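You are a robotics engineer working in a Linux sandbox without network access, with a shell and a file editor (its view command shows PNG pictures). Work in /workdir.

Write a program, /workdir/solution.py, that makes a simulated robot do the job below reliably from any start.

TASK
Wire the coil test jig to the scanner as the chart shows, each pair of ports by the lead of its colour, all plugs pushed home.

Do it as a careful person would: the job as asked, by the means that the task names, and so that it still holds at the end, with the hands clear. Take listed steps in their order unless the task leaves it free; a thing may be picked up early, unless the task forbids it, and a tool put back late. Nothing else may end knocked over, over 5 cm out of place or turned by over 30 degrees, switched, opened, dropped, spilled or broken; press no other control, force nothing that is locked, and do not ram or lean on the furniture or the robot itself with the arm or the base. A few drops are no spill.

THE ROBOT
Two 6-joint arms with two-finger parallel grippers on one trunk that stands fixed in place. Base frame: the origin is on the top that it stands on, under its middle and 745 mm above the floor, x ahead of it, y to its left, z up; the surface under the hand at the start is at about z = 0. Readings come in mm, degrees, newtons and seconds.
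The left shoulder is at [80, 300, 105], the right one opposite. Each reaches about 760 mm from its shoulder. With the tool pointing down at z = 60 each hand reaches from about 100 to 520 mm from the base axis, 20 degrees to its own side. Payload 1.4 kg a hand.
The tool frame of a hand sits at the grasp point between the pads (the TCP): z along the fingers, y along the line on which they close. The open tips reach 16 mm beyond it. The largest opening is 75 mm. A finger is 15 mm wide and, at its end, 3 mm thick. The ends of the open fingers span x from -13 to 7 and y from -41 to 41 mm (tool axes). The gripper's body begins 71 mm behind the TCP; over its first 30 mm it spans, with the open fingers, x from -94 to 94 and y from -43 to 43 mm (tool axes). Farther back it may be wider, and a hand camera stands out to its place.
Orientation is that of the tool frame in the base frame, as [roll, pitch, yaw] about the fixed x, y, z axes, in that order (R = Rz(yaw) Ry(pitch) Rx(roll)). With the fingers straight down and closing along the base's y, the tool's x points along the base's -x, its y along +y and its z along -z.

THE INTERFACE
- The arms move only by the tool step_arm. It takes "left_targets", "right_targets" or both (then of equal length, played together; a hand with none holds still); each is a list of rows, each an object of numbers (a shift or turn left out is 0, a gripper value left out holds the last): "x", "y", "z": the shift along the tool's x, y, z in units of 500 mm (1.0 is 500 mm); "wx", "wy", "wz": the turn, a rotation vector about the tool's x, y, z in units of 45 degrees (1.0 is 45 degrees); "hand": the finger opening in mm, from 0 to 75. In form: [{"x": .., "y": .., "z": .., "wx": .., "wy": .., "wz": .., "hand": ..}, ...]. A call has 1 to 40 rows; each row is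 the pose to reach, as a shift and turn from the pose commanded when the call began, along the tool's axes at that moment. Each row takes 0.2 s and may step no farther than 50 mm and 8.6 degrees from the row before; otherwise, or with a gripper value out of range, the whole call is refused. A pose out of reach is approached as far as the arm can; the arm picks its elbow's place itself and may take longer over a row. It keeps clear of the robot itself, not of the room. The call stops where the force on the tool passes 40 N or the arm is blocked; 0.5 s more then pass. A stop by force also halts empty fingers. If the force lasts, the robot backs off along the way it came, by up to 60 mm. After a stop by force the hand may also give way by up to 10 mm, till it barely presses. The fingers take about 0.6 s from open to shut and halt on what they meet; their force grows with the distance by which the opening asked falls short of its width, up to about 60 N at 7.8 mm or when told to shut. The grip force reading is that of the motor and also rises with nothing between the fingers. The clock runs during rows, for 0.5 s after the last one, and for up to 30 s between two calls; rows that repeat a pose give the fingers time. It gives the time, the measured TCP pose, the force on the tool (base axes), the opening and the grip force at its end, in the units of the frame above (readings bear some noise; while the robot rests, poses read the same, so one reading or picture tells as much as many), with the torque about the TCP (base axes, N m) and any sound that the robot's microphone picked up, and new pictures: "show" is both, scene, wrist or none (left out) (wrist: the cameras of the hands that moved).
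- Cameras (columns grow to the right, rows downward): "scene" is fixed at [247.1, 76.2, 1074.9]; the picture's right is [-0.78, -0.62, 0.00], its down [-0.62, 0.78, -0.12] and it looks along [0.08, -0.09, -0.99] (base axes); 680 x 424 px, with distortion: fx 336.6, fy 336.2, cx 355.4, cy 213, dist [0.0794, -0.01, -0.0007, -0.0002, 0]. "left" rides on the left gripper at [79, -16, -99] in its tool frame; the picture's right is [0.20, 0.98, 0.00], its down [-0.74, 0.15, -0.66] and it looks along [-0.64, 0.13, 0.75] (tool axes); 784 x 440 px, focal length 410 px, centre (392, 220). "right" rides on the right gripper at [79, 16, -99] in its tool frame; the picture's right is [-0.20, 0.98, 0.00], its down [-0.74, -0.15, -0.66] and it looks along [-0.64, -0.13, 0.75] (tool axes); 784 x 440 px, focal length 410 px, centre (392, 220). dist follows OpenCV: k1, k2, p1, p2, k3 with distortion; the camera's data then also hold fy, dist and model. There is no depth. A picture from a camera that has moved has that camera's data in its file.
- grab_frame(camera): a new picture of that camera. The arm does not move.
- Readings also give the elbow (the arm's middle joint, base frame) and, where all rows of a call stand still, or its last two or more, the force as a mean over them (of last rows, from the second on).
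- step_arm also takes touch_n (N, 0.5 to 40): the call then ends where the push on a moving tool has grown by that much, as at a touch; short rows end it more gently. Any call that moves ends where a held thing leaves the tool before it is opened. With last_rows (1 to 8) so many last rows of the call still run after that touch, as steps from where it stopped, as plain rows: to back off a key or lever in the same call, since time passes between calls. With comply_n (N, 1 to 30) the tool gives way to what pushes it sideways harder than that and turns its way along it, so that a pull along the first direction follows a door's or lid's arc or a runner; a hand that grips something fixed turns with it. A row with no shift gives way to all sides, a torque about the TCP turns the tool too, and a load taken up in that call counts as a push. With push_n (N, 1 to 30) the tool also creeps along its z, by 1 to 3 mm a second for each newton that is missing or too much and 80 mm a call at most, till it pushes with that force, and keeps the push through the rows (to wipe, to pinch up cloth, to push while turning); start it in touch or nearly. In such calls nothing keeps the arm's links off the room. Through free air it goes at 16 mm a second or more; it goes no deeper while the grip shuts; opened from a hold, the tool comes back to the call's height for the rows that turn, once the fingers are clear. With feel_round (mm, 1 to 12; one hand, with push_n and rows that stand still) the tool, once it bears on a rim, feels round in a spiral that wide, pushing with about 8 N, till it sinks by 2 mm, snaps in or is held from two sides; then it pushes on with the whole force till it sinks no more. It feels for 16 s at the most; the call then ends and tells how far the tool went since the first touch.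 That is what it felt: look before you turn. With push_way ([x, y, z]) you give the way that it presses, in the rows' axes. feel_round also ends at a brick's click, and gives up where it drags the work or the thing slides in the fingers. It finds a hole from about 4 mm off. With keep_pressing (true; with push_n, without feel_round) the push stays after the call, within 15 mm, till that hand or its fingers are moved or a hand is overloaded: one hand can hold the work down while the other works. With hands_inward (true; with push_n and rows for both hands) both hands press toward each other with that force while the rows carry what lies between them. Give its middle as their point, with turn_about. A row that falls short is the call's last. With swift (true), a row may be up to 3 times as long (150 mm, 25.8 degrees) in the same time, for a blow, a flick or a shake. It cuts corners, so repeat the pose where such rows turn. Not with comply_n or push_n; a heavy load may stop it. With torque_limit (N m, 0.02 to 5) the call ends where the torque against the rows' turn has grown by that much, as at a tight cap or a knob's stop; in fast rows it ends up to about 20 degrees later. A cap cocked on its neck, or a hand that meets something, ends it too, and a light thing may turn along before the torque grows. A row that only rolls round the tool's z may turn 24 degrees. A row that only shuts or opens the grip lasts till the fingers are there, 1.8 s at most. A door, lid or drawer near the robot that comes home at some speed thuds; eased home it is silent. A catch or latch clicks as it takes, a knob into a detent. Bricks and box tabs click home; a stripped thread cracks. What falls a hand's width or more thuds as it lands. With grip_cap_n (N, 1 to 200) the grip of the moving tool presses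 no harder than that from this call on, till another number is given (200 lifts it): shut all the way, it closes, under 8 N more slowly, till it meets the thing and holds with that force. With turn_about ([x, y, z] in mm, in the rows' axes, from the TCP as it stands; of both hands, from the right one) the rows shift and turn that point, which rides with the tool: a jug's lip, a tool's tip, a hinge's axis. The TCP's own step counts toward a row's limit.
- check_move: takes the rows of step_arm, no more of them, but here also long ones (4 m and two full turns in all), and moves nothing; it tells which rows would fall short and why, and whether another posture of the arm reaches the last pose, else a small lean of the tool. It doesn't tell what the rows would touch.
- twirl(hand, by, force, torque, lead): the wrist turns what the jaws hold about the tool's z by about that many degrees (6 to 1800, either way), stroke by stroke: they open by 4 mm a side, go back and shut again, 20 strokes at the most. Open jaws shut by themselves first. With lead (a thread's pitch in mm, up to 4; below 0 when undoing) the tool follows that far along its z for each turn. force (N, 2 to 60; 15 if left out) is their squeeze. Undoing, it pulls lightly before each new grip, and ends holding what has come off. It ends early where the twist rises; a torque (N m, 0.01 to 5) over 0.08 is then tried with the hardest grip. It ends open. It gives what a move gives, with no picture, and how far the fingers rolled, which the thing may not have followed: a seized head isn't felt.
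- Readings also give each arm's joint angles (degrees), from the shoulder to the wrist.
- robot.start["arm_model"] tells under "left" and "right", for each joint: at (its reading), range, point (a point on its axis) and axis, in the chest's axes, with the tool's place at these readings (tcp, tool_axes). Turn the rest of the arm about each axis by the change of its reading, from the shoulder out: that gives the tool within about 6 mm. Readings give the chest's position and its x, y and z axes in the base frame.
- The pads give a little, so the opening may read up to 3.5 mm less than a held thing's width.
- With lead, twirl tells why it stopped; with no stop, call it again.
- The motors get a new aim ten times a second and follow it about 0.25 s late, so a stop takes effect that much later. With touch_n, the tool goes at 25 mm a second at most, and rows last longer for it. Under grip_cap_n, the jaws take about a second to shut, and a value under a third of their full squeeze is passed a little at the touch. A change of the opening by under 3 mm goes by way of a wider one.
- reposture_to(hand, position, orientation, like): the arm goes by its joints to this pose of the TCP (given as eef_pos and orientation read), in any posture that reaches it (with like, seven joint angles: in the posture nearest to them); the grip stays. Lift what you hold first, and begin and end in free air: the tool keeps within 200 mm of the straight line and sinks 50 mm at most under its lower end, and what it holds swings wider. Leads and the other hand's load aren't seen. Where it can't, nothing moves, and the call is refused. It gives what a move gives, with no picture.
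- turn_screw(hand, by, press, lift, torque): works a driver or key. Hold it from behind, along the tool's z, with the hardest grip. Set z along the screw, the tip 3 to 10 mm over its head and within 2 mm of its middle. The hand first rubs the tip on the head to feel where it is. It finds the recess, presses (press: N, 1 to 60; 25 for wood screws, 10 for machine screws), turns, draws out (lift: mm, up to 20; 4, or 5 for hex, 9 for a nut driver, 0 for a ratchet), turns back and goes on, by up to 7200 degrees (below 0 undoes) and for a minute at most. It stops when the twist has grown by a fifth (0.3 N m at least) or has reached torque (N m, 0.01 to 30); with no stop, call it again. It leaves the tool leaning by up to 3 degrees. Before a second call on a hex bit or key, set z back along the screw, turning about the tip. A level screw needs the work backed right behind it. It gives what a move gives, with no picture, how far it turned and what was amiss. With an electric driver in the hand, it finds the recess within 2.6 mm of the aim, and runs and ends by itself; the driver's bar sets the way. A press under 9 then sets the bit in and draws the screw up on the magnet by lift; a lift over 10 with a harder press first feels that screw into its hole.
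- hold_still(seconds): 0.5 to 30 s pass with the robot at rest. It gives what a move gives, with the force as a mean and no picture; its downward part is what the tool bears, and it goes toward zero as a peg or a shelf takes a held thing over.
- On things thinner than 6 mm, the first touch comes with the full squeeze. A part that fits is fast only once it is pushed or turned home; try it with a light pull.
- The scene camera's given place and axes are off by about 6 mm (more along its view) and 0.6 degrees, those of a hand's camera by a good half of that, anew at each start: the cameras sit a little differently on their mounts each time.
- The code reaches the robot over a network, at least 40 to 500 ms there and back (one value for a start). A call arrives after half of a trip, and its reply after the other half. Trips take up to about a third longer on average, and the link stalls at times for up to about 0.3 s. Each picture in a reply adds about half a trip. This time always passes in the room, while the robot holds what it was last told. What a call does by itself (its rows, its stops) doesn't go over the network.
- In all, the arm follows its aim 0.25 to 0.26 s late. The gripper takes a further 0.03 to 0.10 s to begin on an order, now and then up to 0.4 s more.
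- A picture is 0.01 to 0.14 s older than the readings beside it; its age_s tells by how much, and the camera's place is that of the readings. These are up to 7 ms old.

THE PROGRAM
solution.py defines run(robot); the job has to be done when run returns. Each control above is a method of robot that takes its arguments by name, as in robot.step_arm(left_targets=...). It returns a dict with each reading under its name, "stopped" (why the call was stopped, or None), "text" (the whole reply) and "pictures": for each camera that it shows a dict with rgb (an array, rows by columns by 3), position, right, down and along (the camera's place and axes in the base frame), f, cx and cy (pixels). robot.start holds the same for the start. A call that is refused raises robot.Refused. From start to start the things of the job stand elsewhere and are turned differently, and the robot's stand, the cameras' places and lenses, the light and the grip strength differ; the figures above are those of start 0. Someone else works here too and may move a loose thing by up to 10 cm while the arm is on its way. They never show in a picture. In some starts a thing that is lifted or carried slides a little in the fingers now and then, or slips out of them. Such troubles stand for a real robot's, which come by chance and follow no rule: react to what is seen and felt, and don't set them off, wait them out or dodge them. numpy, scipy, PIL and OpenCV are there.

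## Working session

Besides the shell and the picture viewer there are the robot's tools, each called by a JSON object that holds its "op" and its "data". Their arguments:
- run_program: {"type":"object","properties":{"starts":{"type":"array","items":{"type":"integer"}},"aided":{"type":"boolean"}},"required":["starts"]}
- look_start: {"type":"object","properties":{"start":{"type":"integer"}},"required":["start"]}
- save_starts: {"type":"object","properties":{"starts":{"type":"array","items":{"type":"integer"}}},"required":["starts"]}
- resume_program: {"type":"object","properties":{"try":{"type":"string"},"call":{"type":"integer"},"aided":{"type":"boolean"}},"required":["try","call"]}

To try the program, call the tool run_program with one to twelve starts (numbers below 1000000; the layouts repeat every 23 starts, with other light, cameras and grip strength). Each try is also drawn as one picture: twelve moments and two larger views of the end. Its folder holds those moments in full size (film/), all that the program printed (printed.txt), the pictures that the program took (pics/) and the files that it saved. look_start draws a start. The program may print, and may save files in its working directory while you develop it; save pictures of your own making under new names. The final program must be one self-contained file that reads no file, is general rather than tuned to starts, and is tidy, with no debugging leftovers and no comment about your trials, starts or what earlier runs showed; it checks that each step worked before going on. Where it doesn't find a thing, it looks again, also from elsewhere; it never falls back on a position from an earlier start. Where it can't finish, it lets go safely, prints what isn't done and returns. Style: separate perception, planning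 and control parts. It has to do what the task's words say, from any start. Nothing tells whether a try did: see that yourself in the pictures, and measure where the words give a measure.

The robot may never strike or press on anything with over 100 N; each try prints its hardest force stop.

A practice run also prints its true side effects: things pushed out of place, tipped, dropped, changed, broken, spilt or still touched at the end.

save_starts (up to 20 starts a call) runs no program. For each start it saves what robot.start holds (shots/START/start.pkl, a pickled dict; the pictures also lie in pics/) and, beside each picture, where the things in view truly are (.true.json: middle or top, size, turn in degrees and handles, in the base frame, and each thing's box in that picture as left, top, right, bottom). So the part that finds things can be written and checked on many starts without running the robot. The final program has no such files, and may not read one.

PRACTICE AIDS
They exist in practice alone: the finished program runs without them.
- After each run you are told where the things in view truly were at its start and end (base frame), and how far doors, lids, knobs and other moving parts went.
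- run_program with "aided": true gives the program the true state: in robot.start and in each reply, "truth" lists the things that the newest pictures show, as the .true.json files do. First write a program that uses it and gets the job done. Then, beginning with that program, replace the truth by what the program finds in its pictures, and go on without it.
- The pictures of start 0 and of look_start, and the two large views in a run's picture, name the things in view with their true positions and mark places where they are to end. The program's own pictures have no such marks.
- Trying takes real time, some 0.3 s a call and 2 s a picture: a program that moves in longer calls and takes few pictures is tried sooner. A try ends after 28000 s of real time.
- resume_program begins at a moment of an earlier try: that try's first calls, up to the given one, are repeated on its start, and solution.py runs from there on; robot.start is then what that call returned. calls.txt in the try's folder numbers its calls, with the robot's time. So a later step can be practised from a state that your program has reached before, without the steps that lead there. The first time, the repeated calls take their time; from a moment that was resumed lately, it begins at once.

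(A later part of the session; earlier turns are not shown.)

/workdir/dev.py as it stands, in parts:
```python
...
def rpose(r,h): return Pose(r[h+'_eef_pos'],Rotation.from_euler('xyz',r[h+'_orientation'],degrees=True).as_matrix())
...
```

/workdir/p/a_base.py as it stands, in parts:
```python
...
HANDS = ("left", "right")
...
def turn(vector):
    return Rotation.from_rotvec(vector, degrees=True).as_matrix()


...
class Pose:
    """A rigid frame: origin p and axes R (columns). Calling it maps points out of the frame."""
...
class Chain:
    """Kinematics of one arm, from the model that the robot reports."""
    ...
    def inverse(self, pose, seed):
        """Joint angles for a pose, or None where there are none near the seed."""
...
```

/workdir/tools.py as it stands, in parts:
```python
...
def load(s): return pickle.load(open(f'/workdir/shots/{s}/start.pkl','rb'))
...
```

{"op": "run_program", "data": {"starts": [0,12,21,2], "aided": true}}

```text
start 0: the program ran to its end; ended at 177 s after 63 calls; force stops 0; side effects: none; picture: runs/017_start0/film.png
truly, at the start (base frame, mm): coil scanner middle [497.0, -210.0, 58.0], turned -90.0 degrees; red lead middle [299.0, -227.0, 2.0]; red plug middle [309.0, -82.0, 6.0], turned 156.0 degrees; red plug middle [336.0, -91.0, 6.0], turned -12.0 degrees; yellow lead middle [354.0, -313.0, 4.0]; yellow plug middle [357.0, -171.0, 6.0], turned -174.0 degrees; yellow plug middle [384.0, -173.0, 6.0], turned -15.0 degrees; blue lead middle [217.0, 216.0, 2.0]; blue plug middle [204.0, 73.0, 6.0], turned -7.0 degrees; blue plug middle [176.0, 79.0, 6.0], turned -12.0 degrees; green lead middle [397.0, 124.0, 2.0]; green plug middle [402.0, -20.0, 6.0], turned -176.0 degrees; green plug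 middle [374.0, -18.0, 6.0], turned -7.0 degrees; orange lead middle [247.0, 220.0, 4.0]; orange plug middle [274.0, 74.0, 6.0], turned -174.0 degrees; orange plug middle [233.0, 80.0, 6.0], turned -172.0 degrees
truly, at the end (base frame, mm): coil scanner middle [498.0, -210.0, 58.0], turned -90.0 degrees; red lead middle [261.0, -66.0, 16.0]; red plug middle [299.0, 118.0, 8.0], turned -156.0 degrees; red plug middle [435.0, -142.0, 42.0], turned -86.0 degrees; yellow lead middle [354.0, -313.0, 4.0]; yellow plug middle [357.0, -171.0, 6.0], turned -174.0 degrees; yellow plug middle [384.0, -173.0, 6.0], turned -15.0 degrees; blue lead middle [217.0, 216.0, 2.0]; blue plug middle [204.0, 73.0, 6.0], turned -7.0 degrees; blue plug middle [176.0, 79.0, 6.0], turned -12.0 degrees; green lead middle [391.0, 124.0, 2.0]; green plug middle [402.0, -20.0, 6.0], turned 176.0 degrees; green plug middle [323.0, -9.0, 6.0], turned -40.0 degrees; orange lead middle [247.0, 220.0, 4.0]; orange plug middle [274.0, 74.0, 6.0], turned -174.0 degrees; orange plug middle [232.0, 80.0, 6.0], turned -171.0 degrees
.2] 10.9 
  120.9 #38 r   push 4 0 [ 1.8 -0.6 -0.3] F [-4.5 -1.6 -0.1] 10.9 
  122.0 #39 r   push 6 1 [ 4.  -0.6 -0.3] F [-6.9 -3.6  1.2] 10.9 
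  123.1 #40 r   push 8 2 [ 7.7 -0.8  0.2] F [-5.9 -1.6 -0.2] 10.9 
  124.2 #41 r   push 12 3 [ 9.8 -1.   0.1] F [-8.1 -1.7  0.5] 10.9 
  125.4 #42 r   push 14 4 [11.  -1.1  0.5] F [-11.1  -2.8   1.2] 10.9 
  126.5 #43 r   push 16 5 [11.8 -1.2  0.7] F [-12.5  -2.6   1.4] 10.9 
  127.6 #44 r   push 18 6 [12.8 -1.3  0.7] F [-15.2  -2.1   2.2] 10.9 
  128.7 #45 r   push 19 8 [16.9 -1.2  1.3] F [-14.1  -1.7   2.6] 10.9 snap
   80.7 #48 l SEATED red scanner
  141.0 #49 l loose {'red': [(317, -77, 73, 0.85)], 'orange': [(237, 86, -83, 0.85), (280, 80, -83, 0.85)], 'yellow': [(363, -174, 91, 0.89), (391, -173, 81, 0.8)], 'green': [(330, -3, -114, 0.83), (409, -12, -95, 0.8)], 'blue': [(209, 79, -96, 0.87)], 'purple': [(226, -58, -102, 0.91), (199, -52, -102, 0.75)], 'black': [(216, -277, 81, 0.8), (244, -283, 79, 0.8)]}
  141.0 #49 l STEP right red [316.7 -77.3   5.9] 72.6 None (array([ 260. , -100. ,    6.2]), np.float64(0.0))
  146.0 #50 r inspect [([316.0, -77.0, 6.0], 71, 0.95)]
  141.0 #50 l step right red [316.  -76.9   5.8] 71.4 None (array([280. , 150. ,   6.2]), np.float64(0.0)) 0.0
  150.7 #51 r track [ 2.3  0.1 -0.7] 0.2 share 0.9
  150.7 #51 r   miss [-2.9 -0.4 24.3]
  152.5 #52 r track [ 0.7 -0.5 -0.1] 0.1 share 0.8
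  152.5 #52 r   miss [-0.9  1.9 10.4]
  154.2 #53 r track [ 1.  -0.1  0.2] 0.1 share 0.8
  154.2 #53 r   miss [-3.4  1.6  2.4]
  155.8 #54 r track [ 0.5  0.9 -0.3] -0.0 share 0.8
  155.8 #54 r   miss [-0.7 -0.   2.4]
  157.5 #55 r track [-0.1  0.2 -0. ] 0.3 share 0.7
  157.5 #55 r   miss [-0.4 -0.2  2.3]
  159.2 #56 r track [ 0.5  0.  -0.1] -0.0 share 0.8
  159.2 #56 r   miss [-0.8 -0.1  2.4]
  161.1 #57 r gripped 10.9
  163.0 #58 r   held [-4.5 -0.5  1.7] [-0.   0.7 -0.7] share 0.5 w 10.9
  174.6 #62 l loose {'red': [(302, 115, 62, 0.94)], 'orange': [(236, 86, -83, 0.85), (279, 80, -83, 0.72)], 'yellow': [(390, -172, 81, 0.68), (364, -157, 96, 0.53)], 'green': [(412, -13, -96, 0.78), (331, -2, -110, 0.71)], 'blue': [(209, 78, -97, 0.84)], 'purple': [(227, -57, -102, 0.76), (206, -54, -99, 0.48)], 'black': [(246, -277, 81, 0.68), (219, -270, 78, 0.64)]}
  174.6 #62 l STEP right red [302.4 114.7   6.4] 61.8 None (array([280. , -75. ,   6.2]), np.float64(0.0))
  176.7 #63 r inspect []
  174.6 #63 l TROUBLE the plug is not where it was seen
Stopped: there is no clear way
seated 1 [('red', 'scanner')]

start 12: the program ran to its end; ended at 502 s after 199 calls; force stops 1, the hardest at 40 N; side effects: none; picture: runs/017_start12/film.png
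truly, at the start (base frame, mm): coil scanner middle [497.0, -10.0, 58.0], turned -90.0 degrees; red lead middle [318.0, -20.0, 6.0]; red plug middle [341.0, 119.0, 6.0], turned -8.0 degrees; red plug middle [369.0, 114.0, 6.0], turned -9.0 degrees; yellow lead middle [270.0, -180.0, 4.0]; yellow plug middle [343.0, -56.0, 6.0], turned 148.0 degrees; yellow plug middle [365.0, -72.0, 6.0], turned 147.0 degrees; blue lead middle [168.0, 299.0, 2.0]; blue plug middle [242.0, 176.0, 6.0], turned -82.0 degrees; blue plug middle [216.0, 164.0, 6.0], turned 21.0 degrees; green lead middle [378.0, 383.0, 2.0]; green plug middle [392.0, 240.0, 6.0], turned -173.0 degrees; green plug middle [364.0, 240.0, 6.0], turned -3.0 degrees; orange lead middle [267.0, 397.0, 2.0]; orange plug middle [278.0, 254.0, 6.0], turned -164.0 degrees; orange plug middle [249.0, 255.0, 6.0], turned -5.0 degrees
truly, at the end (base frame, mm): coil scanner middle [498.0, -10.0, 58.0], turned -90.0 degrees; red lead middle [277.0, -68.0, 12.0]; red plug middle [203.0, -29.0, 6.0], turned -35.0 degrees; red plug middle [435.0, 58.0, 42.0], turned -87.0 degrees; yellow lead middle [262.0, -175.0, 2.0]; yellow plug middle [334.0, -52.0, 6.0], turned -35.0 degrees; yellow plug middle [363.0, -71.0, 6.0], turned -12.0 degrees; blue lead middle [166.0, 298.0, 2.0]; blue plug middle [242.0, 176.0, 6.0], turned -82.0 degrees; blue plug middle [200.0, 157.0, 6.0], turned -163.0 degrees; green lead middle [380.0, 383.0, 2.0]; green plug middle [394.0, 240.0, 6.0], turned -176.0 degrees; green plug middle [381.0, 241.0, 6.0], turned 1.0 degrees; orange lead middle [266.0, 397.0, 2.0]; orange plug middle [263.0, 255.0, 6.0], turned 178.0 degrees; orange plug middle [249.0, 255.0, 6.0], turned -5.0 degrees
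3 #164 l   miss [-3.4  3.5 11.4]
  444.9 #165 l track [ 0.9  0.1 -0.2] 0.3 share 0.7
  444.9 #165 l   miss [-3.1 -0.5  2.9]
  446.4 #166 l track [-0.2 -0.8  0.1] 0.1 share 0.7
  446.4 #166 l   miss [-1.6 -0.5  2.3]
  448.0 #167 l track [ 0.1 -0.1  0.1] 0.0 share 0.7
  448.0 #167 l   miss [-1.4 -0.5  2.2]
  449.6 #168 l track [ 0.1  0.2 -0.1] 0.1 share 0.7
  449.6 #168 l   miss [-1.5 -0.5  2.3]
  451.2 #169 l track [-0.  -0.   0.1] 0.0 share 0.7
  451.2 #169 l   miss [-1.4 -0.5  2.3]
  452.9 #170 l gripped 11.0
  454.8 #171 l   held [-2.  -0.6  1.4] [ 0.  -0.6 -0.8] share 0.2 w 11.0
  460.4 #172 l   held [ 0.7 -0.1 -9.9] [-0.  12.1 -0.3] share 0.4 w 11.0
  460.4 #172 l panel [17.4 -5.7 -0.5] [ 0.2 -0.1  6. ]
  463.4 #173 l   held [0.3 0.4 0.5] [ 0.  -0.6  0.4] share 0.6 w 11.0
  463.4 #173 l line 32 tip [-29.4   3.6   1.2] found
  465.1 #174 l   held [ 1.  -0.3 -1. ] [-0.   1.1 -0.4] share 0.5 w 11.0
  465.1 #174 l line 16 tip [-14.6  -1.7  -2. ] found
  466.7 #175 l line 7 tip [-8.5  1.9 -2.2] found
  468.2 #176 l line 2.5 tip [-3.5  0.1 -2.2] found
  469.8 #177 l line 2.5 tip [-1.7 -1.   2.1] found
  471.0 #178 l   push 0 0 [ 2.7 -0.3  2.1] F [-3.5  1.  -0.3] 11.0 
  472.0 #179 l   push 2 0 [ 4.2 -0.3  1.5] F [-3.3  1.1 -0.3] 11.0 
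  473.1 #180 l   push 4 0 [4.8 0.2 1.3] F [-6.1  1.8 -0.3] 11.0 
  474.1 #181 l   push 6 1 [5.  0.3 1.1] F [-8.   1.5  0.6] 11.0 
  475.2 #182 l   push 8 2 [5.2 0.3 0.8] F [-9.6  0.8  1.1] 11.0 
  476.2 #183 l   push 10 3 [5.5 0.4 0.4] F [-13.8   1.7   1.5] 11.0 
  477.5 #184 l   push 11 4 [ 5.6 -0.1 -0.1] F [-13.3   0.4   2.2] 11.0 
  478.5 #185 l   push 12 3 [ 5.4 -0.1 -0.7] F [-12.9   0.5   1.2] 11.0 
  479.6 #186 l   push 14 4 [ 5.7  0.2 -1.3] F [-15.5   1.8   2.6] 11.0 
  480.6 #187 l   push 16 5 [ 5.8  0.1 -1.8] F [-17.4   1.4   3.5] 11.0 
  481.7 #188 l   push 18 6 [ 7.  -0.2 -2.2] F [-17.2   0.8   2.9] 11.0 
  482.7 #189 l   push 19 8 [10.4 -1.4 -2.2] F [-16.9   1.2   2.3] 11.0 
  483.9 #190 l   push 19 10 [15.8 -3.2 -1.4] F [-15.8  -0.3  -0.3] 11.0 
  484.9 #191 l   push 19 11.5 [20.9 -4.8 -0.2] F [-13.5  -1.2  -2. ] 11.0 
  486.0 #192 l   push 19 13 [25.3 -6.   2.1] F [-13.   -1.7  -2.9] 11.0 
  487.0 #193 l   push 19 14.5 [31.7 -7.3  6.1] F [-10.4  -1.   -5. ] 11.0 
  488.1 #194 l   push 19 16 [37.2 -8.9 10.7] F [-12.   -0.6  -4.1] 11.0 
  489.1 #195 l   push 19 17.5 [41.9 -9.4 14.4] F [-11.   -0.3  -4.8] 11.0 
  494.1 #198 l NOT SNAPPED black jig
seated 3 [('black', 'jig'), ('black', 'scanner'), ('red', 'scanner')]

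start 21: the program ran to its end; ended at 325 s after 134 calls; force stops 0; side effects: none; picture: runs/017_start21/film.png
truly, at the start (base frame, mm): coil scanner middle [498.0, -210.0, 58.0], turned -90.0 degrees; red lead middle [338.0, -221.0, 4.0]; red plug middle [351.0, -84.0, 6.0], turned 158.0 degrees; red plug middle [379.0, -83.0, 6.0], turned 5.0 degrees; yellow lead middle [356.0, -437.0, 3.0]; yellow plug middle [349.0, -293.0, 6.0], turned -11.0 degrees; yellow plug middle [381.0, -296.0, 6.0], turned -176.0 degrees; blue lead middle [84.0, 60.0, 2.0]; blue plug middle [111.0, -80.0, 6.0], turned -102.0 degrees; blue plug middle [83.0, -83.0, 6.0], turned 0.0 degrees; green lead middle [308.0, 107.0, 2.0]; green plug middle [319.0, -37.0, 6.0], turned -174.0 degrees; green plug middle [291.0, -36.0, 6.0], turned -5.0 degrees; orange lead middle [218.0, 121.0, 2.0]; orange plug middle [234.0, -21.0, 6.0], turned -164.0 degrees; orange plug middle [206.0, -22.0, 6.0], turned -3.0 degrees
truly, at the end (base frame, mm): coil scanner middle [498.0, -210.0, 58.0], turned -90.0 degrees; red lead middle [250.0, -68.0, 14.0]; red plug middle [267.0, 114.0, 7.0], turned -57.0 degrees; red plug middle [435.0, -142.0, 42.0], turned 35.0 degrees; yellow lead middle [356.0, -437.0, 3.0]; yellow plug middle [349.0, -293.0, 6.0], turned -11.0 degrees; yellow plug middle [381.0, -296.0, 6.0], turned -176.0 degrees; blue lead middle [84.0, 60.0, 2.0]; blue plug middle [111.0, -80.0, 6.0], turned -102.0 degrees; blue plug middle [83.0, -83.0, 6.0], turned 0.0 degrees; green lead middle [308.0, 107.0, 2.0]; green plug middle [319.0, -37.0, 6.0], turned -179.0 degrees; green plug middle [291.0, -36.0, 6.0], turned -6.0 degrees; orange lead middle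 [218.0, 121.0, 2.0]; orange plug middle [234.0, -21.0, 6.0], turned -179.0 degrees; orange plug middle [207.0, -22.0, 6.0], turned -179.0 degrees
0.2] -0.4 share 0.7
  253.5 #107 r   miss [-1.4  1.1  1.8]
  255.2 #108 r track [0.8 0.4 0. ] -1.3 share 0.6
  255.2 #108 r   miss [-0.1 -0.3  1.7]
  256.9 #109 r track [-0.2  0.4  0.2] 1.2 share 0.6
  256.9 #109 r   miss [ 0.3 -0.8  1.7]
  258.9 #110 r gripped 10.9
  260.8 #111 r   held [-2.8  0.2  0.9] [0. 0. 0.] share 0.6 w 10.9
  286.8 #118 l loose {'orange': [(226, -13, -88, 0.87), (198, -12, -87, 0.77)], 'yellow': [(379, -295, 86, 0.93), (347, -292, 85, 0.93)], 'green': [(313, -27, -91, 0.83), (284, -26, -90, 0.81)], 'blue': [(74, -76, -82, 0.9)], 'purple': [(412, 12, 13, 0.86)], 'black': [(241, -156, 117, 0.79), (266, -142, 116, 0.77)]}
  288.8 #119 l loose {'red': [(178, -108, 63, 0.9)], 'orange': [(198, -13, -88, 0.9), (226, -13, -88, 0.87)], 'yellow': [(379, -295, 86, 0.93), (347, -291, 85, 0.93)], 'green': [(313, -27, -91, 0.83), (284, -26, -90, 0.81)], 'blue': [(102, -73, -82, 0.91), (74, -76, -82, 0.9)], 'purple': [(412, 12, 13, 0.86)], 'black': [(241, -156, 117, 0.79), (266, -142, 116, 0.77)]}
  288.8 #119 l STEP right red [ 177.7 -107.8    6. ] 62.6 None (array([260. , -75. ,   6.2]), np.float64(0.0))
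  294.8 #120 r inspect [([179.0, -107.0, 6.0], 59, 0.95)]
  288.8 #120 l step right red [ 179.  -106.7    6. ] 59.3 None (array([260. , 125. ,   6.2]), np.float64(0.0)) 0.0
  297.9 #121 r track [ 0.1 -0.6  1.1] -0.6 share 0.9
  297.9 #121 r   miss [-2.1  0.1 21.3]
  299.6 #122 r track [ 1.4  0.6 -0.8] 0.1 share 0.9
  299.6 #122 r   miss [-1.3 -1.5 10.9]
  301.4 #123 r track [-1.6  0.7  1.3] 0.3 share 0.8
  301.4 #123 r   miss [-0.4 -1.2  2.1]
  303.3 #124 r track [ 0.2  0.1 -0. ] -0.0 share 0.8
  303.3 #124 r   miss [-0.6 -1.2  2.3]
  305.1 #125 r track [-0.3  0.2  0.2] -0.1 share 0.9
  305.1 #125 r   miss [-0.2 -1.2  2.1]
  306.8 #126 r track [ 0.2 -0.1 -0.1] -0.0 share 0.9
  306.8 #126 r   miss [-0.5 -1.2  2.3]
  308.7 #127 r gripped 10.9
  310.7 #128 r   held [-0.9 -0.2 -0.6] [-0.   2.2 -0.4] share 0.5 w 10.9
  323.2 #133 l loose {'red': [(252, 114, 41, 0.95)], 'orange': [(221, -17, -90, 0.76)], 'yellow': [(336, -312, 84, 0.81), (369, -311, 88, 0.78)], 'green': [(314, -30, -87, 0.94), (286, -30, -88, 0.91)], 'purple': [(408, 6, 2, 0.85)], 'black': [(240, -156, 115, 0.7)]}
  323.2 #133 l STEP right red [252.1 114.4   6.1] 41.2 None (array([ 220. , -100. ,    6.2]), np.float64(0.0))
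  324.9 #134 r inspect []
  323.2 #134 l TROUBLE the plug is not where it was seen
Stopped: there is no clear way
seated 2 [('purple', 'jig'), ('red', 'scanner')]

start 2: the program ran to its end; ended at 414 s after 162 calls; force stops 3, the hardest at 40 N; side effects: none; picture: runs/017_start2/film.png
truly, at the start (base frame, mm): coil scanner middle [497.0, -210.0, 58.0], turned -90.0 degrees; red lead middle [300.0, -239.0, 2.0]; red plug middle [253.0, -103.0, 6.0], turned -178.0 degrees; red plug middle [280.0, -97.0, 6.0], turned 18.0 degrees; yellow lead middle [378.0, -219.0, 2.0]; yellow plug middle [332.0, -83.0, 6.0], turned 28.0 degrees; yellow plug middle [360.0, -77.0, 6.0], turned -171.0 degrees; blue lead middle [181.0, 128.0, 4.0]; blue plug middle [156.0, -14.0, 6.0], turned -15.0 degrees; blue plug middle [129.0, -4.0, 6.0], turned -17.0 degrees; green lead middle [391.0, 191.0, 4.0]; green plug middle [411.0, 48.0, 6.0], turned -176.0 degrees; green plug middle [379.0, 50.0, 6.0], turned -3.0 degrees; orange lead middle [230.0, 127.0, 2.0]; orange plug middle [257.0, -11.0, 6.0], turned -175.0 degrees; orange plug middle [229.0, -20.0, 6.0], turned 2.0 degrees
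truly, at the end (base frame, mm): coil scanner middle [498.0, -210.0, 58.0], turned -90.0 degrees; red lead middle [308.0, -251.0, 2.0]; red plug middle [234.0, -123.0, 6.0], turned -161.0 degrees; red plug middle [328.0, -102.0, 6.0], turned -2.0 degrees; yellow lead middle [315.0, -20.0, 25.0]; yellow plug middle [288.0, 188.0, 9.0], turned -45.0 degrees; yellow plug middle [434.0, -210.0, 42.0], turned 87.0 degrees; blue lead middle [180.0, 129.0, 4.0]; blue plug middle [156.0, -14.0, 6.0], turned -15.0 degrees; blue plug middle [129.0, -4.0, 6.0], turned -17.0 degrees; green lead middle [391.0, 191.0, 4.0]; green plug middle [411.0, 48.0, 6.0], turned -177.0 degrees; green plug middle [379.0, 50.0, 6.0], turned -3.0 degrees; orange lead middle [226.0, 127.0, 2.0]; orange plug middle [254.0, -11.0, 6.0], turned -167.0 degrees; orange plug middle [205.0, -21.0, 6.0], turned -6.0 degrees
ack': [(210, -189, 102, 0.55)]}
  355.1 #143 l STEP left yellow [233.  167.8   6.1] -12.4 jig None
  362.8 #144 l inspect [([237.0, 170.0, 6.0], 2, 0.92)]
  362.8 #144 l step left yellow [236.7 170.3   6.5] 2.1 jig None 0.0
  367.0 #145 l track [-0.  -0.3  4.7] 1.5 share 0.9
  367.0 #145 l   miss [-1.4 -0.2 13.9]
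  368.5 #146 l track [-0.6 -0.5  1. ] -0.0 share 0.8
  368.5 #146 l   miss [-3.2  4.2  5.2]
  370.0 #147 l track [-0.9  0.7 -0.4] 0.6 share 0.9
  370.0 #147 l   miss [ 0.8 -3.   3.3]
  371.4 #148 l track [-1.  -0.7 -0.4] -0.2 share 0.9
  371.4 #148 l   miss [ 1.1 -1.4  2.1]
  372.9 #149 l track [2.1 1.4 0.3] 0.7 share 0.8
  372.9 #149 l   miss [-3.6 -2.3 -0.6]
  374.3 #150 l track [-1.4 -1.3 -0.2] -0.6 share 0.9
  374.3 #150 l   miss [ 1.6 -1.6  3.1]
  374.3 #150 l TROUBLE the fingers do not get round the plug
  384.0 #152 l loose {'red': [(305, -110, 91, 0.88), (265, -124, 100, 0.86)], 'orange': [(244, -7, -85, 0.89)], 'yellow': [(233, 179, 40, 0.79)], 'green': [(398, 52, -79, 0.8), (367, 54, -92, 0.73)], 'purple': [(306, 75, -89, 0.84), (255, 89, -120, 0.79)], 'black': [(414, -215, 86, 0.56), (216, -183, 134, 0.55)]}
  384.0 #152 l STEP right red [ 305.  -110.3    5.9] 90.6 scanner None
  388.3 #153 r inspect [([265.0, -122.0, 6.0], 102, 0.95)]
  384.0 #153 l step right red [ 265.1 -122.1    5.6] 101.6 scanner None 0.0
  393.2 #154 r track [ 4.9 -4.   3.7] -0.6 share 0.7
  393.2 #154 r   miss [-19.5 -14.4  13.7]
  395.3 #155 r track [-0.8  3.1 -3.4] -0.6 share 0.9
  395.3 #155 r   miss [ -7.6 -27.7  15.2]
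  384.0 #157 l TROUBLE a move was stopped: stopped in row 4 (right hand): the force on the tool passed its limit at 40 N (the readings are from after the stop); the commanded pose is now the measured one
  402.2 #158 l loose {'red': [(318, -104, 87, 0.87), (224, -127, 111, 0.87)], 'orange': [(243, -3, -85, 0.86)], 'yellow': [(273, 186, 6, 0.88)], 'green': [(399, 53, -79, 0.79), (368, 55, -92, 0.73)], 'purple': [(255, 91, -118, 0.88), (307, 76, -89, 0.84)], 'black': [(217, -185, 132, 0.54)]}
  402.2 #158 l STEP left green [368.3  55.1   5.9] -91.6 jig None
  405.8 #159 l inspect [([369.0, 58.0, 5.0], -92, 0.91), ([399.0, 57.0, 5.0], -80, 0.9)]
  405.8 #159 l step left green [368.9  58.3   5.2] -92.2 jig None 0.0
  409.6 #161 l TROUBLE a move was stopped: stopped in row 12 (left hand): the force on the tool passed its limit at 40 N (the readings are from after the stop); the commanded pose is now the measured one
seated 1 [('yellow', 'scanner')]
```

```bash
cd /workdir; for s in 0 21; do echo == $s; grep -v 'track\|loose' runs/017_start$s/printed.txt | cut -c1-170 | head -120; done
```

```text
== 0
   43.4 #11 l panels [('scanner', array([ 451., -206.,   42.]), np.float64(0.5)), ('jig', array([435.,  73.,  42.]), np.float64(1.2))] 18
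   56.8 #12 l STEP left green [408.  -13.1   6. ] -94.6 None (array([280. , -25. ,   6.2]), np.float64(0.0))
   61.9 #13 l inspect [([407.0, -17.0, 5.0], -91, 0.94), ([378.0, -16.0, 6.0], -92, 0.94)]
   61.9 #13 l step left green [406.7 -17.    5.5] -90.8 None (array([280. , -25. ,   6.2]), np.float64(0.0)) 0.0
   66.1 #14 l   miss [-12.1  -4.5  20.4]
   67.8 #15 l   miss [ 1.4 -1.2 11.6]
   69.5 #16 l   miss [ 0.2 -0.1  4.3]
   71.2 #17 l   miss [1.9 1.2 4.5]
   72.9 #18 l   miss [0.5 0.9 4.7]
   74.6 #19 l   miss [-0.5  0.7  4.7]
   74.6 #19 l TROUBLE the fingers do not get round the plug
   80.7 #20 l STEP right red [340.9 -91.8   5.8] 77.7 scanner None
   85.3 #21 r inspect [([342.0, -91.0, 6.0], 77, 0.95), ([315.0, -83.0, 6.0], 82, 0.87)]
   80.7 #21 l step right red [341.6 -91.3   5.8] 77.0 scanner None 0.0
   88.9 #22 r   miss [-4.7  2.2 21.6]
   90.6 #23 r   miss [-6.1  0.7  9.8]
   92.3 #24 r   miss [-1.9 -0.5  2.3]
   94.0 #25 r   miss [-2.1 -0.4  2.4]
   95.7 #26 r   miss [-1.8 -0.5  2.3]
   97.4 #27 r   miss [-1.  -0.6  2.1]
   99.3 #28 r gripped 10.9
  101.2 #29 r   held [-2.4 -0.4  1.3] [-0.   1.1 -0.7] share 0.5 w 10.9
  107.3 #30 r   held [-2.5  0.2  0.4] [0.  0.1 0. ] share 0.6 w 10.9
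  107.3 #30 r panel [-0.9 -0.7 -0.5] [-0.1  0.  -0. ]
  110.3 #31 r   held [-1.2 -0.2 -0.1] [-0.   0.8 -0.5] share 0.5 w 10.9
  110.3 #31 r line 32 tip [-33.    5.5  -2.4] found
  112.1 #32 r   held [0.2 0.2 0.2] [-0.  -0.8  0.4] share 0.5 w 10.9
  112.1 #32 r line 16 tip [-13.3   3.5   0.8] found
  113.8 #33 r line 7 tip [-6.7 -1.7 -1.5] found
  115.5 #34 r line 2.5 tip [-4.5 -0.4 -0.4] found
  117.3 #35 r line 2.5 tip [-4.2 -0.2 -0.7] found
  118.6 #36 r   push 0 0 [-0.1 -0.  -0.7] F [-5.1 -3.2 -0.3] 10.9 
  119.8 #37 r   push 2 0 [ 0.4 -0.3 -0.7] F [-4.8 -2.6  0.2] 10.9 
  120.9 #38 r   push 4 0 [ 1.8 -0.6 -0.3] F [-4.5 -1.6 -0.1] 10.9 
  122.0 #39 r   push 6 1 [ 4.  -0.6 -0.3] F [-6.9 -3.6  1.2] 10.9 
  123.1 #40 r   push 8 2 [ 7.7 -0.8  0.2] F [-5.9 -1.6 -0.2] 10.9 
  124.2 #41 r   push 12 3 [ 9.8 -1.   0.1] F [-8.1 -1.7  0.5] 10.9 
  125.4 #42 r   push 14 4 [11.  -1.1  0.5] F [-11.1  -2.8   1.2] 10.9 
  126.5 #43 r   push 16 5 [11.8 -1.2  0.7] F [-12.5  -2.6   1.4] 10.9 
  127.6 #44 r   push 18 6 [12.8 -1.3  0.7] F [-15.2  -2.1   2.2] 10.9 
  128.7 #45 r   push 19 8 [16.9 -1.2  1.3] F [-14.1  -1.7   2.6] 10.9 snap
   80.7 #48 l SEATED red scanner
  141.0 #49 l STEP right red [316.7 -77.3   5.9] 72.6 None (array([ 260. , -100. ,    6.2]), np.float64(0.0))
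  146.0 #50 r inspect [([316.0, -77.0, 6.0], 71, 0.95)]
  141.0 #50 l step right red [316.  -76.9   5.8] 71.4 None (array([280. , 150. ,   6.2]), np.float64(0.0)) 0.0
  150.7 #51 r   miss [-2.9 -0.4 24.3]
  152.5 #52 r   miss [-0.9  1.9 10.4]
  154.2 #53 r   miss [-3.4  1.6  2.4]
  155.8 #54 r   miss [-0.7 -0.   2.4]
  157.5 #55 r   miss [-0.4 -0.2  2.3]
  159.2 #56 r   miss [-0.8 -0.1  2.4]
  161.1 #57 r gripped 10.9
  163.0 #58 r   held [-4.5 -0.5  1.7] [-0.   0.7 -0.7] share 0.5 w 10.9
  174.6 #62 l STEP right red [302.4 114.7   6.4] 61.8 None (array([280. , -75. ,   6.2]), np.float64(0.0))
  176.7 #63 r inspect []
  174.6 #63 l TROUBLE the plug is not where it was seen
Stopped: there is no clear way
seated 1 [('red', 'scanner')]
== 21
   47.9 #11 l panels [('jig', array([442.,  81.,  42.]), np.float64(6.1)), ('scanner', array([ 440., -203.,   42.]), np.float64(1.3))] 18
   59.9 #12 l STEP left purple [387.9  26.2   6.1] -95.7 jig None
   64.4 #13 l inspect [([385.0, 22.0, 6.0], -95, 0.95), ([357.0, 25.0, 6.0], -96, 0.93)]
   64.4 #13 l step left purple [384.8  22.3   5.9] -95.4 jig None 0.0
   68.2 #14 l   miss [-2.4 -2.7 21. ]
   69.9 #15 l   miss [-4.  -1.8 10.4]
   71.7 #16 l   miss [1.2 0.4 2.4]
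   73.4 #17 l   miss [1.1 0.9 2.1]
   75.2 #18 l   miss [1.2 1.  2. ]
   76.9 #19 l   miss [1.2 1.  2.1]
   78.9 #20 l gripped 10.9
   80.8 #21 l   held [-3.1  0.   1.8] [-0.  -1.1  0.1] share 0.5 w 10.9
   89.5 #22 l   held [-0.7  0.  -0.1] [0.  0.3 0.2] share 0.6 w 10.9
   89.5 #22 l panel [-4.6 -0.5  0.8] [-0.2  0.1  0.2]
   92.3 #23 l   held [-0.  -0.   0.1] [ 0.  -0.1  0. ] share 0.6 w 10.9
   92.3 #23 l line 32 tip [-34.5  -2.    1.6] found
   94.1 #24 l   held [0.  0.1 0. ] [0.  0.  0.2] share 0.6 w 10.9
   94.1 #24 l line 16 tip [-15.6   1.1   0.9] found
   95.8 #25 l line 7 tip [-7.2 -2.9  0.9] found
   97.6 #26 l line 2.5 tip [-3.1  1.9  0.4] found
   99.3 #27 l line 2.5 tip [-2.4 -1.1  1. ] found
  100.7 #28 l   push 0 0 [-0.2 -2.5 -0.2] F [-3.   3.2 -0.6] 10.9 
  101.9 #29 l   push 2 0 [ 1.1 -2.9  0.3] F [-4.8  2.7 -1.9] 10.9 
  103.0 #30 l   push 4 0 [ 1.4 -2.8  0.1] F [-5.9  3.5  0.4] 10.9 
  104.2 #31 l   push 6 1 [ 1.5 -2.5  0. ] F [-7.1  2.8  1. ] 10.9 
  105.3 #32 l   push 8 2 [ 2.2 -2.1  0. ] F [-7.5  2.7  0. ] 10.9 
  105.3 #32 l MISSED [0. 0.]
  108.0 #34 l   held [-0.2  0.1  0. ] [0.  0.  0.2] share 0.6 w 10.9
  108.0 #34 l line 14 tip [-13.6   4.5  -5.2] found
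  109.8 #35 l line 7 tip [-7.1 -3.6  2.7] found
  111.5 #36 l line 2.5 tip [-0.9 -0.8  0. ] found
  113.2 #37 l line 2.5 tip [-3.4  2.6 -4.1] found
  114.6 #38 l   push 0 0 [ 0.5 -0.5  0.4] F [-3.1  3.4 -1.3] 10.9 
  115.8 #39 l   push 2 0 [ 0.7 -0.7 -0. ] F [-3.7  3.2 -0.4] 10.9 
  116.9 #40 l   push 4 0 [ 0.8 -0.6 -0.2] F [-4.1  3.5 -0.5] 10.9 
  118.1 #41 l   push 6 1 [ 1.2 -0.5 -0.9] F [-6.3  3.3  0.6] 10.9 
  119.2 #42 l   push 8 2 [ 1.6 -0.1 -1. ] F [-7.8  3.9  0.1] 10.9 
  119.2 #42 l MISSED [0.5 0. ]
  121.9 #44 l   held [-0.4  0.1  0.1] [0.  0.  0.2] share 0.6 w 10.9
  121.9 #44 l line 14 tip [-12.7   1.6   2.7] found
  123.7 #45 l line 7 tip [-8.  -1.5  3.2] found
  125.4 #46 l line 2.5 tip [-1.6  2.2  2.1] found
  127.1 #47 l line 2.5 tip [-1.6  1.7  2.2] found
  128.4 #48 l   push 0 0 [-0.5  0.9  1.1] F [-3.8  3.4 -0.9] 10.9 
  129.6 #49 l   push 2 0 [0.9 0.6 1. ] F [-3.4  3.2 -0.9] 10.9 
  130.7 #50 l   push 4 0 [ 1.  -0.   0.2] F [-4.9  3.7 -0.1] 10.9 
  131.9 #51 l   push 6 1 [ 1.2  0.  -0.7] F [-7.3  3.5 -0.5] 10.9 
  133.1 #52 l   push 8 2 [ 1.6  0.4 -0.8] F [-8.4  4.5  0.3] 10.9 
  133.1 #52 l MISSED [0.5 1.5]
  135.8 #54 l   held [-0. -0. -0.] [0.  0.1 0. ] share 0.6 w 10.9
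  135.8 #54 l line 14 tip [-14.    1.9   1.7] found
  137.5 #55 l line 7 tip [-8.5  0.2  0.5] found
  139.2 #56 l line 2.5 tip [-2.1 -0.6  3.2] found
  141.0 #57 l line 2.5 tip [-2.2 -0.3  3.1] found
  142.3 #58 l   push 0 0 [0.4 0.9 2.1] F [-3.   3.1  0.2] 10.9 
  143.5 #59 l   push 2 0 [ 1.2  0.3 -0.1] F [-3.8  3.7 -0.6] 10.9 
  144.6 #60 l   push 4 0 [ 2.8  0.3 -0.8] F [-4.8  4.2 -0.7] 10.9 
  145.7 #61 l   push 6 1 [ 5.5  1.1 -1.1] F [-4.5  4.4 -1.5] 10.9 
  146.9 #62 l   push 8 2 [ 6.3  1.6 -0.9] F [-5.4  3.6 -0.9] 10.9 
  148.0 #63 l   push 10 3 [ 7.9  2.2 -0.9] F [-7.7  4.5 -0.2] 10.9 
  149.2 #64 l   push 12 3 [ 8.3  2.5 -0.9] F [-6.5  3.4  0.6] 10.9 
  150.4 #65 l   push 14 4 [13.3  2.6 -0.8] F [-8.1  2.2 -1.1] 10.9 
  151.5 #66 l   push 16 5 [14.2  3.  -1. ] F [-10.3   3.5  -0.2] 10.9 
  152.6 #67 l   push 18 6 [15.5  3.6 -0.9] F [-11.3   3.4   0.4] 10.9 
  153.8 #68 l   push 19 8 [16.5  4.4 -0.8] F [-13.3   4.1  -0.1] 10.9 
  154.9 #69 l   push 19 10 [17.6  4.9 -0.4] F [-14.1   1.7  -1.3] 10.9 
  156.1 #70 l   push 19 11.5 [21.7  5.2 -0.5] F [-14.8   2.3  -0.4] 10.9 snap
  161.1 #73 l SEATED purple jig
  169.2 #74 l STEP right purple [410.8  12.6   6.1] 10.9 scanner None
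  177.3 #75 r inspect [([398.0, 13.0, 6.0], -178, 0.66)]
  169.2 #75 l TROUBLE the plug cannot be gripped where it lies
  184.8 #76 l STEP right red [372.5 -80.6   5.9] 92.0 scanner None
  188.8 #77 r inspect [([372.0, -79.0, 6.0], 93, 0.95), ([345.0, -81.0, 6.0], 94, 0.92)]
  184.8 #77 l step right red [372.4 -78.9   5.8] 93.5 scanner None 0.0
  192.4 #78 r   miss [-5.   5.5 19.1]
  194.2 #79 r   miss [-2.9  0.5 10.1]
  195.9 #80 r   miss [-1.1  1.1  1.9]
  197.6 #81 r   miss [ 1.9 -2.   1.6]
  199.5 #82 r gripped 10.5
  201.4 #83 r   held [-3.9 -0.1  0.4] [-0.   1.  -0.7] share 0.6 w 10.5
  208.8 #84 r   held [-0.  -0.1  0.4] [ 0.  -1.1 -0. ] share 0.5 w 10.5
  208.8 #84 r panel [ 0.   1.5 -0.1] [-0.  -0.1 -0.1]
  211.7 #85 r   held [-0.3  0.2 -0.1] [-0.   0.4 -0. ] share 0.5 w 10.5
  211.7 #85 r line 32 tip [-32.4   3.8   1. ] found
  213.4 #86 r   held [-0.2 -0.2 -0. ] [-0.   0.1 -0.3] share 0.5 w 10.5
  213.4 #86 r line 16 tip [-16.5   0.4  -0.8] found
  215.1 #87 r line 7 tip [-5.4  0.6  1.6] found
  216.8 #88 r line 2.5 tip [-3.9  0.  -0.5] found
  218.1 #89 r   push 0 0 [ 1.1 -0.3 -0.1] F [-2.7 -1.3 -1.2] 10.5 
  219.3 #90 r   push 2 0 [ 2.1 -0.1 -0.5] F [-3.8 -2.2 -1. ] 10.5 
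  220.4 #91 r   push 4 0 [ 2.8 -0.5 -0.8] F [-5.3 -1.7 -0.9] 10.5 
  221.6 #92 r   push 6 1 [ 4.4 -0.7 -0.5] F [-5.7 -1.7 -0.3] 10.5 
  222.8 #93 r   push 8 2 [ 7.5 -0.5 -0.4] F [-5.6 -1.4 -0.3] 10.5 
  224.0 #94 r   push 12 3 [10.5 -0.9 -0.3] F [-9.7 -2.2  0.5] 10.5 
  225.2 #95 r   push 14 4 [11.3 -0.9  0. ] F [-10.1  -1.6   1.5] 10.5 
  226.4 #96 r   push 16 5 [12.3 -1.1  0.1] F [-12.   -3.6   0.5] 10.5 
  227.6 #97 r   push 18 6 [13.  -1.3  0.1] F [-13.5  -2.4   1.8] 10.5 
  228.7 #98 r   push 19 8 [14.  -1.7  0.5] F [-13.8  -2.2   1.1] 10.5 
  229.9 #99 r   push 19 10 [17.9 -1.4  0.9] F [-13.5  -1.6  -0.1] 10.5 snap
  184.8 #102 l SEATED red scanner
  242.2 #103 l STEP right red [344.2 -85.8   5.9] 89.5 None (array([260. , -75. ,   6.2]), np.float64(0.0))
  246.2 #104 r inspect [([344.0, -84.0, 6.0], 91, 0.95)]
  242.2 #104 l step right red [343.9 -84.4   5.8] 90.6 None (array([ 180. , -125. ,    6.2]), np.float64(0.0)) 0.0
  249.9 #105 r   miss [-3.   1.8 22.4]
  251.6 #106 r   miss [-2.4 -0.4 12.1]
  253.5 #107 r   miss [-1.4  1.1  1.8]
  255.2 #108 r   miss [-0.1 -0.3  1.7]
  256.9 #109 r   miss [ 0.3 -0.8  1.7]
  258.9 #110 r gripped 10.9
  260.8 #111 r   held [-2.8  0.2  0.9] [0. 0. 0.] share 0.6 w 10.9
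  288.8 #119 l STEP right red [ 177.7 -107.8    6. ] 62.6 None (array([260. , -75. ,   6.2]), np.float64(0.0))
  294.8 #120 r inspect [([179.0, -107.0, 6.0], 59, 0.95)]
  288.8 #120 l step right red [ 179.  -106.7    6. ] 59.3 None (array([260. , 125. ,   6.2]), np.float64(0.0)) 0.0
  297.9 #121 r   miss [-2.1  0.1 21.3]
  299.6 #122 r   miss [-1.3 -1.5 10.9]
  301.4 #123 r   miss [-0.4 -1.2  2.1]
  303.3 #124 r   miss [-0.6 -1.2  2.3]
  305.1 #125 r   miss [-0.2 -1.2  2.1]
  306.8 #126 r   miss [-0.5 -1.2  2.3]
  308.7 #127 r gripped 10.9
```

```bash
cd /workdir; export OMP_NUM_THREADS=1; cat > an.py <<'E'
from dev import *
import pickle
def readlite(run):
    f=open(f'/workdir/runs/{run}/log.pkl','rb'); L=[]
    while True:
        try: L.append(pickle.load(f))
        except Exception: return L
def moves(run):
    L=readlite(run); st=L[0][2]; out=[]
    ch={h:Chain(st['arm_model'][h],np.array(st['chest position'])) for h in HANDS}
    cmd={h:rpose(st,h) for h in HANDS}
    Q=lambda r,h: ch[h].inverse(rpose(r,h),np.array(r[h+'_joint angles'])[ch[h].used])
    last=st
    for i,(n,k,r) in enumerate(L):
        if n=='reposture_to': cmd[k['hand']]=Pose(k['position'],Rotation.from_euler('xyz',k['orientation'],degrees=True).as_matrix())
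        if n=='step_arm':
            for h in HANDS:
                rows=k.get(h+'_targets')
                if rows:
                    P=[cmd[h]@Pose(np.array([w['x'],w['y'],w['z']])*500,turn(np.array([w['wx'],w['wy'],w['wz']])*45)) for w in rows]
                    q0,q1=Q(last,h),Q(r,h)
                    if q0 is not None and q1 is not None:
                        aims=[ch[h].inverse(p,q1) for p in P[-5:]]
                        if all(a is not None for a in aims): out.append(dict(i=i,h=h,n=len(rows),q0=q0,q1=q1,aims=aims,z=r[h+'_eef_pos'][2],x=r[h+'_eef_pos'][0],w=r[h+'_grip_width'],F=r[h+'_contact_force']))
                    cmd[h]=P[-1]
        if 'left_eef_pos' in r: last=r
    return out
if __name__=='__main__':
    np.set_printoptions(precision=2,floatmode='fixed',sign=' ')
    run,a,b=sys.argv[1],int(sys.argv[2]),int(sys.argv[3])
    for m in moves(run):
        if a<=m['i']<=b and m['n']>=4:
            A=m['aims']; print(m['i'],m['h'][0],'%2d'%m['n'],'aim-q0',A[-2]-m['q0'] if m['n']<6 else '','moved',m['q1']-m['q0'] if m['n']<6 else np.sign(A[-2]-A[-1]),'aim-q1',A[-2]-m['q1'],'neutral-q1',A[-1]-m['q1'])
E
python an.py 017_start21 12 60
```

```text
12 l 29 aim-q0  moved [-1.00  1.00 -1.00  1.00 -1.00 -1.00] aim-q1 [-0.48  0.74 -0.89  0.63 -0.63 -0.87] neutral-q1 [-0.13 -0.26  0.11 -0.32  0.17 -0.27]
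12 r 29 aim-q0  moved [-1.00  1.00 -1.00  1.00 -1.00 -1.00] aim-q1 [-0.23  0.77 -1.19  0.79 -0.69 -0.64] neutral-q1 [ 0.12 -0.23 -0.19 -0.16  0.11 -0.04]
13 l 15 aim-q0  moved [ 1.00  1.00 -1.00 -1.00 -1.00  1.00] aim-q1 [ 0.32  1.49 -1.28 -0.50 -0.67  0.56] neutral-q1 [-0.03  0.49 -0.28  0.45  0.13 -0.04]
14 l 14 aim-q0  moved [-1.00  1.00  1.00 -1.00 -1.00 -1.00] aim-q1 [-0.39  0.83  0.96 -1.30 -0.69 -0.23] neutral-q1 [-0.39 -0.32 -0.12 -0.48 -0.69 -0.23]
15 l  4 aim-q0 [-1.93  1.46  4.24 -6.28 -4.72 -0.01] moved [-1.56  0.28  3.52 -4.99 -3.70  0.01] aim-q1 [-0.38  1.17  0.73 -1.29 -1.02 -0.02] neutral-q1 [-0.04  0.16 -0.35 -0.33 -0.26 -0.03]
16 l  4 aim-q0 [-0.44  2.08  2.35 -4.50 -2.07 -1.23] moved [ 0.01  0.72  1.46 -3.21 -1.24 -0.72] aim-q1 [-0.45  1.36  0.89 -1.29 -0.83 -0.51] neutral-q1 [-0.10  0.30 -0.10 -0.24  0.02  0.08]
17 l  4 aim-q0 [-0.59 -1.21  1.77 -2.22 -1.08  0.02] moved [-0.19 -0.32  0.87 -1.25 -0.42 -0.07] aim-q1 [-0.40 -0.88  0.90 -0.97 -0.66  0.09] neutral-q1 [-0.05  0.25 -0.12  0.12  0.17  0.09]
18 l  4 aim-q0 [-0.03  0.16  1.24 -1.29  0.03  0.02] moved [ 0.02  0.03  0.00 -0.03 -0.12 -0.04] aim-q1 [-0.05  0.14  1.24 -1.26  0.15  0.06] neutral-q1 [-0.05  0.14  0.21 -0.24  0.15  0.06]
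19 l  4 aim-q0 [-0.03  0.16  1.43 -1.32  0.03  0.02] moved [ 0.05 -0.31  0.55 -0.67  0.07  0.11] aim-q1 [-0.08  0.47  0.88 -0.65 -0.04 -0.09] neutral-q1 [-0.08  0.47 -0.25  0.42 -0.04 -0.09]
20 l  5 aim-q0 [-0.03  0.16 -0.10 -0.12  0.03  0.02] moved [ 0.01  0.04 -0.10  0.16 -0.05 -0.06] aim-q1 [-0.04  0.13 -0.00 -0.28  0.08  0.07] neutral-q1 [-0.04  0.13 -0.00 -0.28  0.08  0.07]
21 l  6 aim-q0  moved [ 1.00 -1.00 -1.00  1.00  1.00 -1.00] aim-q1 [ 0.02 -1.27 -1.05  0.92  0.09  0.16] neutral-q1 [ 0.02 -0.18  0.02 -0.15  0.09  0.16]
22 l 38 aim-q0  moved [ 1.00  1.00  1.00 -1.00  1.00  1.00] aim-q1 [ 0.26  0.87  0.73 -1.08  0.84  0.63] neutral-q1 [ 0.26 -0.32 -0.30 -0.02  0.84  0.63]
23 l  9 aim-q0  moved [-1.00  1.00 -1.00 -1.00 -1.00 -1.00] aim-q1 [-0.53  1.16 -1.25 -1.24 -0.75 -0.77] neutral-q1 [-0.18  0.08 -0.29 -0.21  0.02 -0.20]
24 l  4 aim-q0 [-2.77  2.86 -3.02 -2.26 -1.33 -2.74] moved [-2.22  1.62 -1.68 -1.19 -0.49 -2.05] aim-q1 [-0.55  1.24 -1.34 -1.07 -0.83 -0.69] neutral-q1 [-0.15  0.12 -0.33 -0.01 -0.06 -0.07]
25 l  4 aim-q0 [-1.52  2.27 -2.58 -1.53 -1.41 -2.13] moved [-0.94  1.37 -1.96 -0.05 -0.65 -1.23] aim-q1 [-0.58  0.90 -0.63 -1.48 -0.76 -0.90] neutral-q1 [-0.15 -0.26  0.43 -0.46  0.04 -0.27]
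26 l  4 aim-q0 [-1.34  1.34 -1.34 -0.20 -1.13 -1.60] moved [-0.81 -0.01  0.07 -0.16 -0.39 -1.14] aim-q1 [-0.53  1.35 -1.41 -0.05 -0.75 -0.46] neutral-q1 [-0.08  0.27 -0.51 -0.05  0.04  0.24]
27 l  4 aim-q0 [-0.10  1.49 -1.55 -1.44 -0.96 -0.01] moved [-0.00  0.02 -0.01 -0.56 -0.42  0.02] aim-q1 [-0.10  1.47 -1.54 -0.89 -0.53 -0.03] neutral-q1 [-0.10  0.29 -0.51  0.25  0.25 -0.03]
34 l  4 aim-q0 [ 1.90 -3.20  3.96 -0.20  2.13  3.02] moved [ 1.48 -1.70  3.33  0.13  1.28  2.21] aim-q1 [ 0.42 -1.51  0.64 -0.33  0.85  0.81] neutral-q1 [-0.02 -0.26 -0.48 -0.33  0.07  0.22]
35 l  4 aim-q0 [-0.85  1.59 -2.35 -2.08  1.04  0.06] moved [-0.29  0.31 -1.31 -0.95  0.19  0.00] aim-q1 [-0.56  1.28 -1.04 -1.12  0.85  0.05] neutral-q1 [-0.10 -0.08  0.02  0.01  0.05  0.05]
36 l  4 aim-q0 [-1.27  1.77 -1.30 -1.36  0.04 -1.33] moved [-0.71  0.77 -0.56 -0.15 -0.03 -0.48] aim-q1 [-0.56  1.00 -0.74 -1.20  0.07 -0.85] neutral-q1 [-0.09 -0.34  0.21 -0.13  0.07 -0.19]
37 l  4 aim-q0 [-0.09 -1.69  1.15 -0.14  0.04 -0.82] moved [-0.00 -0.07  0.76  0.02  0.08 -0.27] aim-q1 [-0.09 -1.62  0.40 -0.16 -0.04 -0.55] neutral-q1 [-0.09 -0.37 -0.56 -0.16 -0.04  0.18]
44 l  4 aim-q0 [ 2.15 -3.34  2.81  1.55  2.37  3.24] moved [ 1.66 -1.78  1.90  0.99  1.40  2.50] aim-q1 [ 0.49 -1.56  0.90  0.57  0.97  0.73] neutral-q1 [ 0.02 -0.24  0.04 -0.50  0.17 -0.00]
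45 l  4 aim-q0 [-0.94  1.88 -1.68 -2.01  1.19 -0.01] moved [-0.31  0.63 -0.53 -0.92  0.34 -0.13] aim-q1 [-0.63  1.24 -1.15 -1.09  0.85  0.12] neutral-q1 [-0.13 -0.09 -0.17 -0.13  0.02  0.12]
46 l  4 aim-q0 [-1.26  1.75 -1.46 -1.62  0.06 -1.56] moved [-0.64  0.43 -0.22 -0.44  0.09 -0.99] aim-q1 [-0.62  1.33 -1.24 -1.18 -0.03 -0.57] neutral-q1 [-0.09 -0.04 -0.28 -0.26 -0.03  0.17]
47 l  4 aim-q0 [-0.08 -0.13 -0.23 -0.22  0.06  1.91] moved [-0.02  0.06 -0.14  0.19  0.02  1.45] aim-q1 [-0.06 -0.19 -0.08 -0.42  0.04  0.47] neutral-q1 [-0.06 -0.19 -0.08 -0.42  0.04 -0.22]
54 l  4 aim-q0 [ 2.15 -3.44  2.97  1.36  2.15  2.88] moved [ 1.72 -2.08  2.53  0.53  1.24  2.12] aim-q1 [ 0.43 -1.36  0.44  0.83  0.91  0.76] neutral-q1 [-0.10  0.04 -0.54 -0.11  0.09  0.16]
55 l  4 aim-q0 [-1.14  2.00 -1.94 -1.92  1.14  0.02] moved [-0.53  0.66 -0.33 -1.08  0.11 -0.09] aim-q1 [-0.60  1.35 -1.61 -0.84  1.03  0.11] neutral-q1 [-0.08 -0.01 -0.73  0.13  0.20  0.11]
56 l  4 aim-q0 [-1.21  1.75 -2.18 -1.22  0.11 -1.36] moved [-0.56  0.49 -1.06 -0.03  0.04 -0.39] aim-q1 [-0.64  1.26 -1.12 -1.19  0.07 -0.97] neutral-q1 [-0.12 -0.12 -0.12 -0.31  0.07 -0.31]
57 l  4 aim-q0 [-0.10 -0.08  0.76 -0.16  0.11 -1.25] moved [-0.01  0.01 -0.03  0.08 -0.03 -0.49] aim-q1 [-0.08 -0.09  0.79 -0.24  0.14 -0.76] neutral-q1 [-0.08 -0.09 -0.12 -0.23  0.14  0.01]
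```

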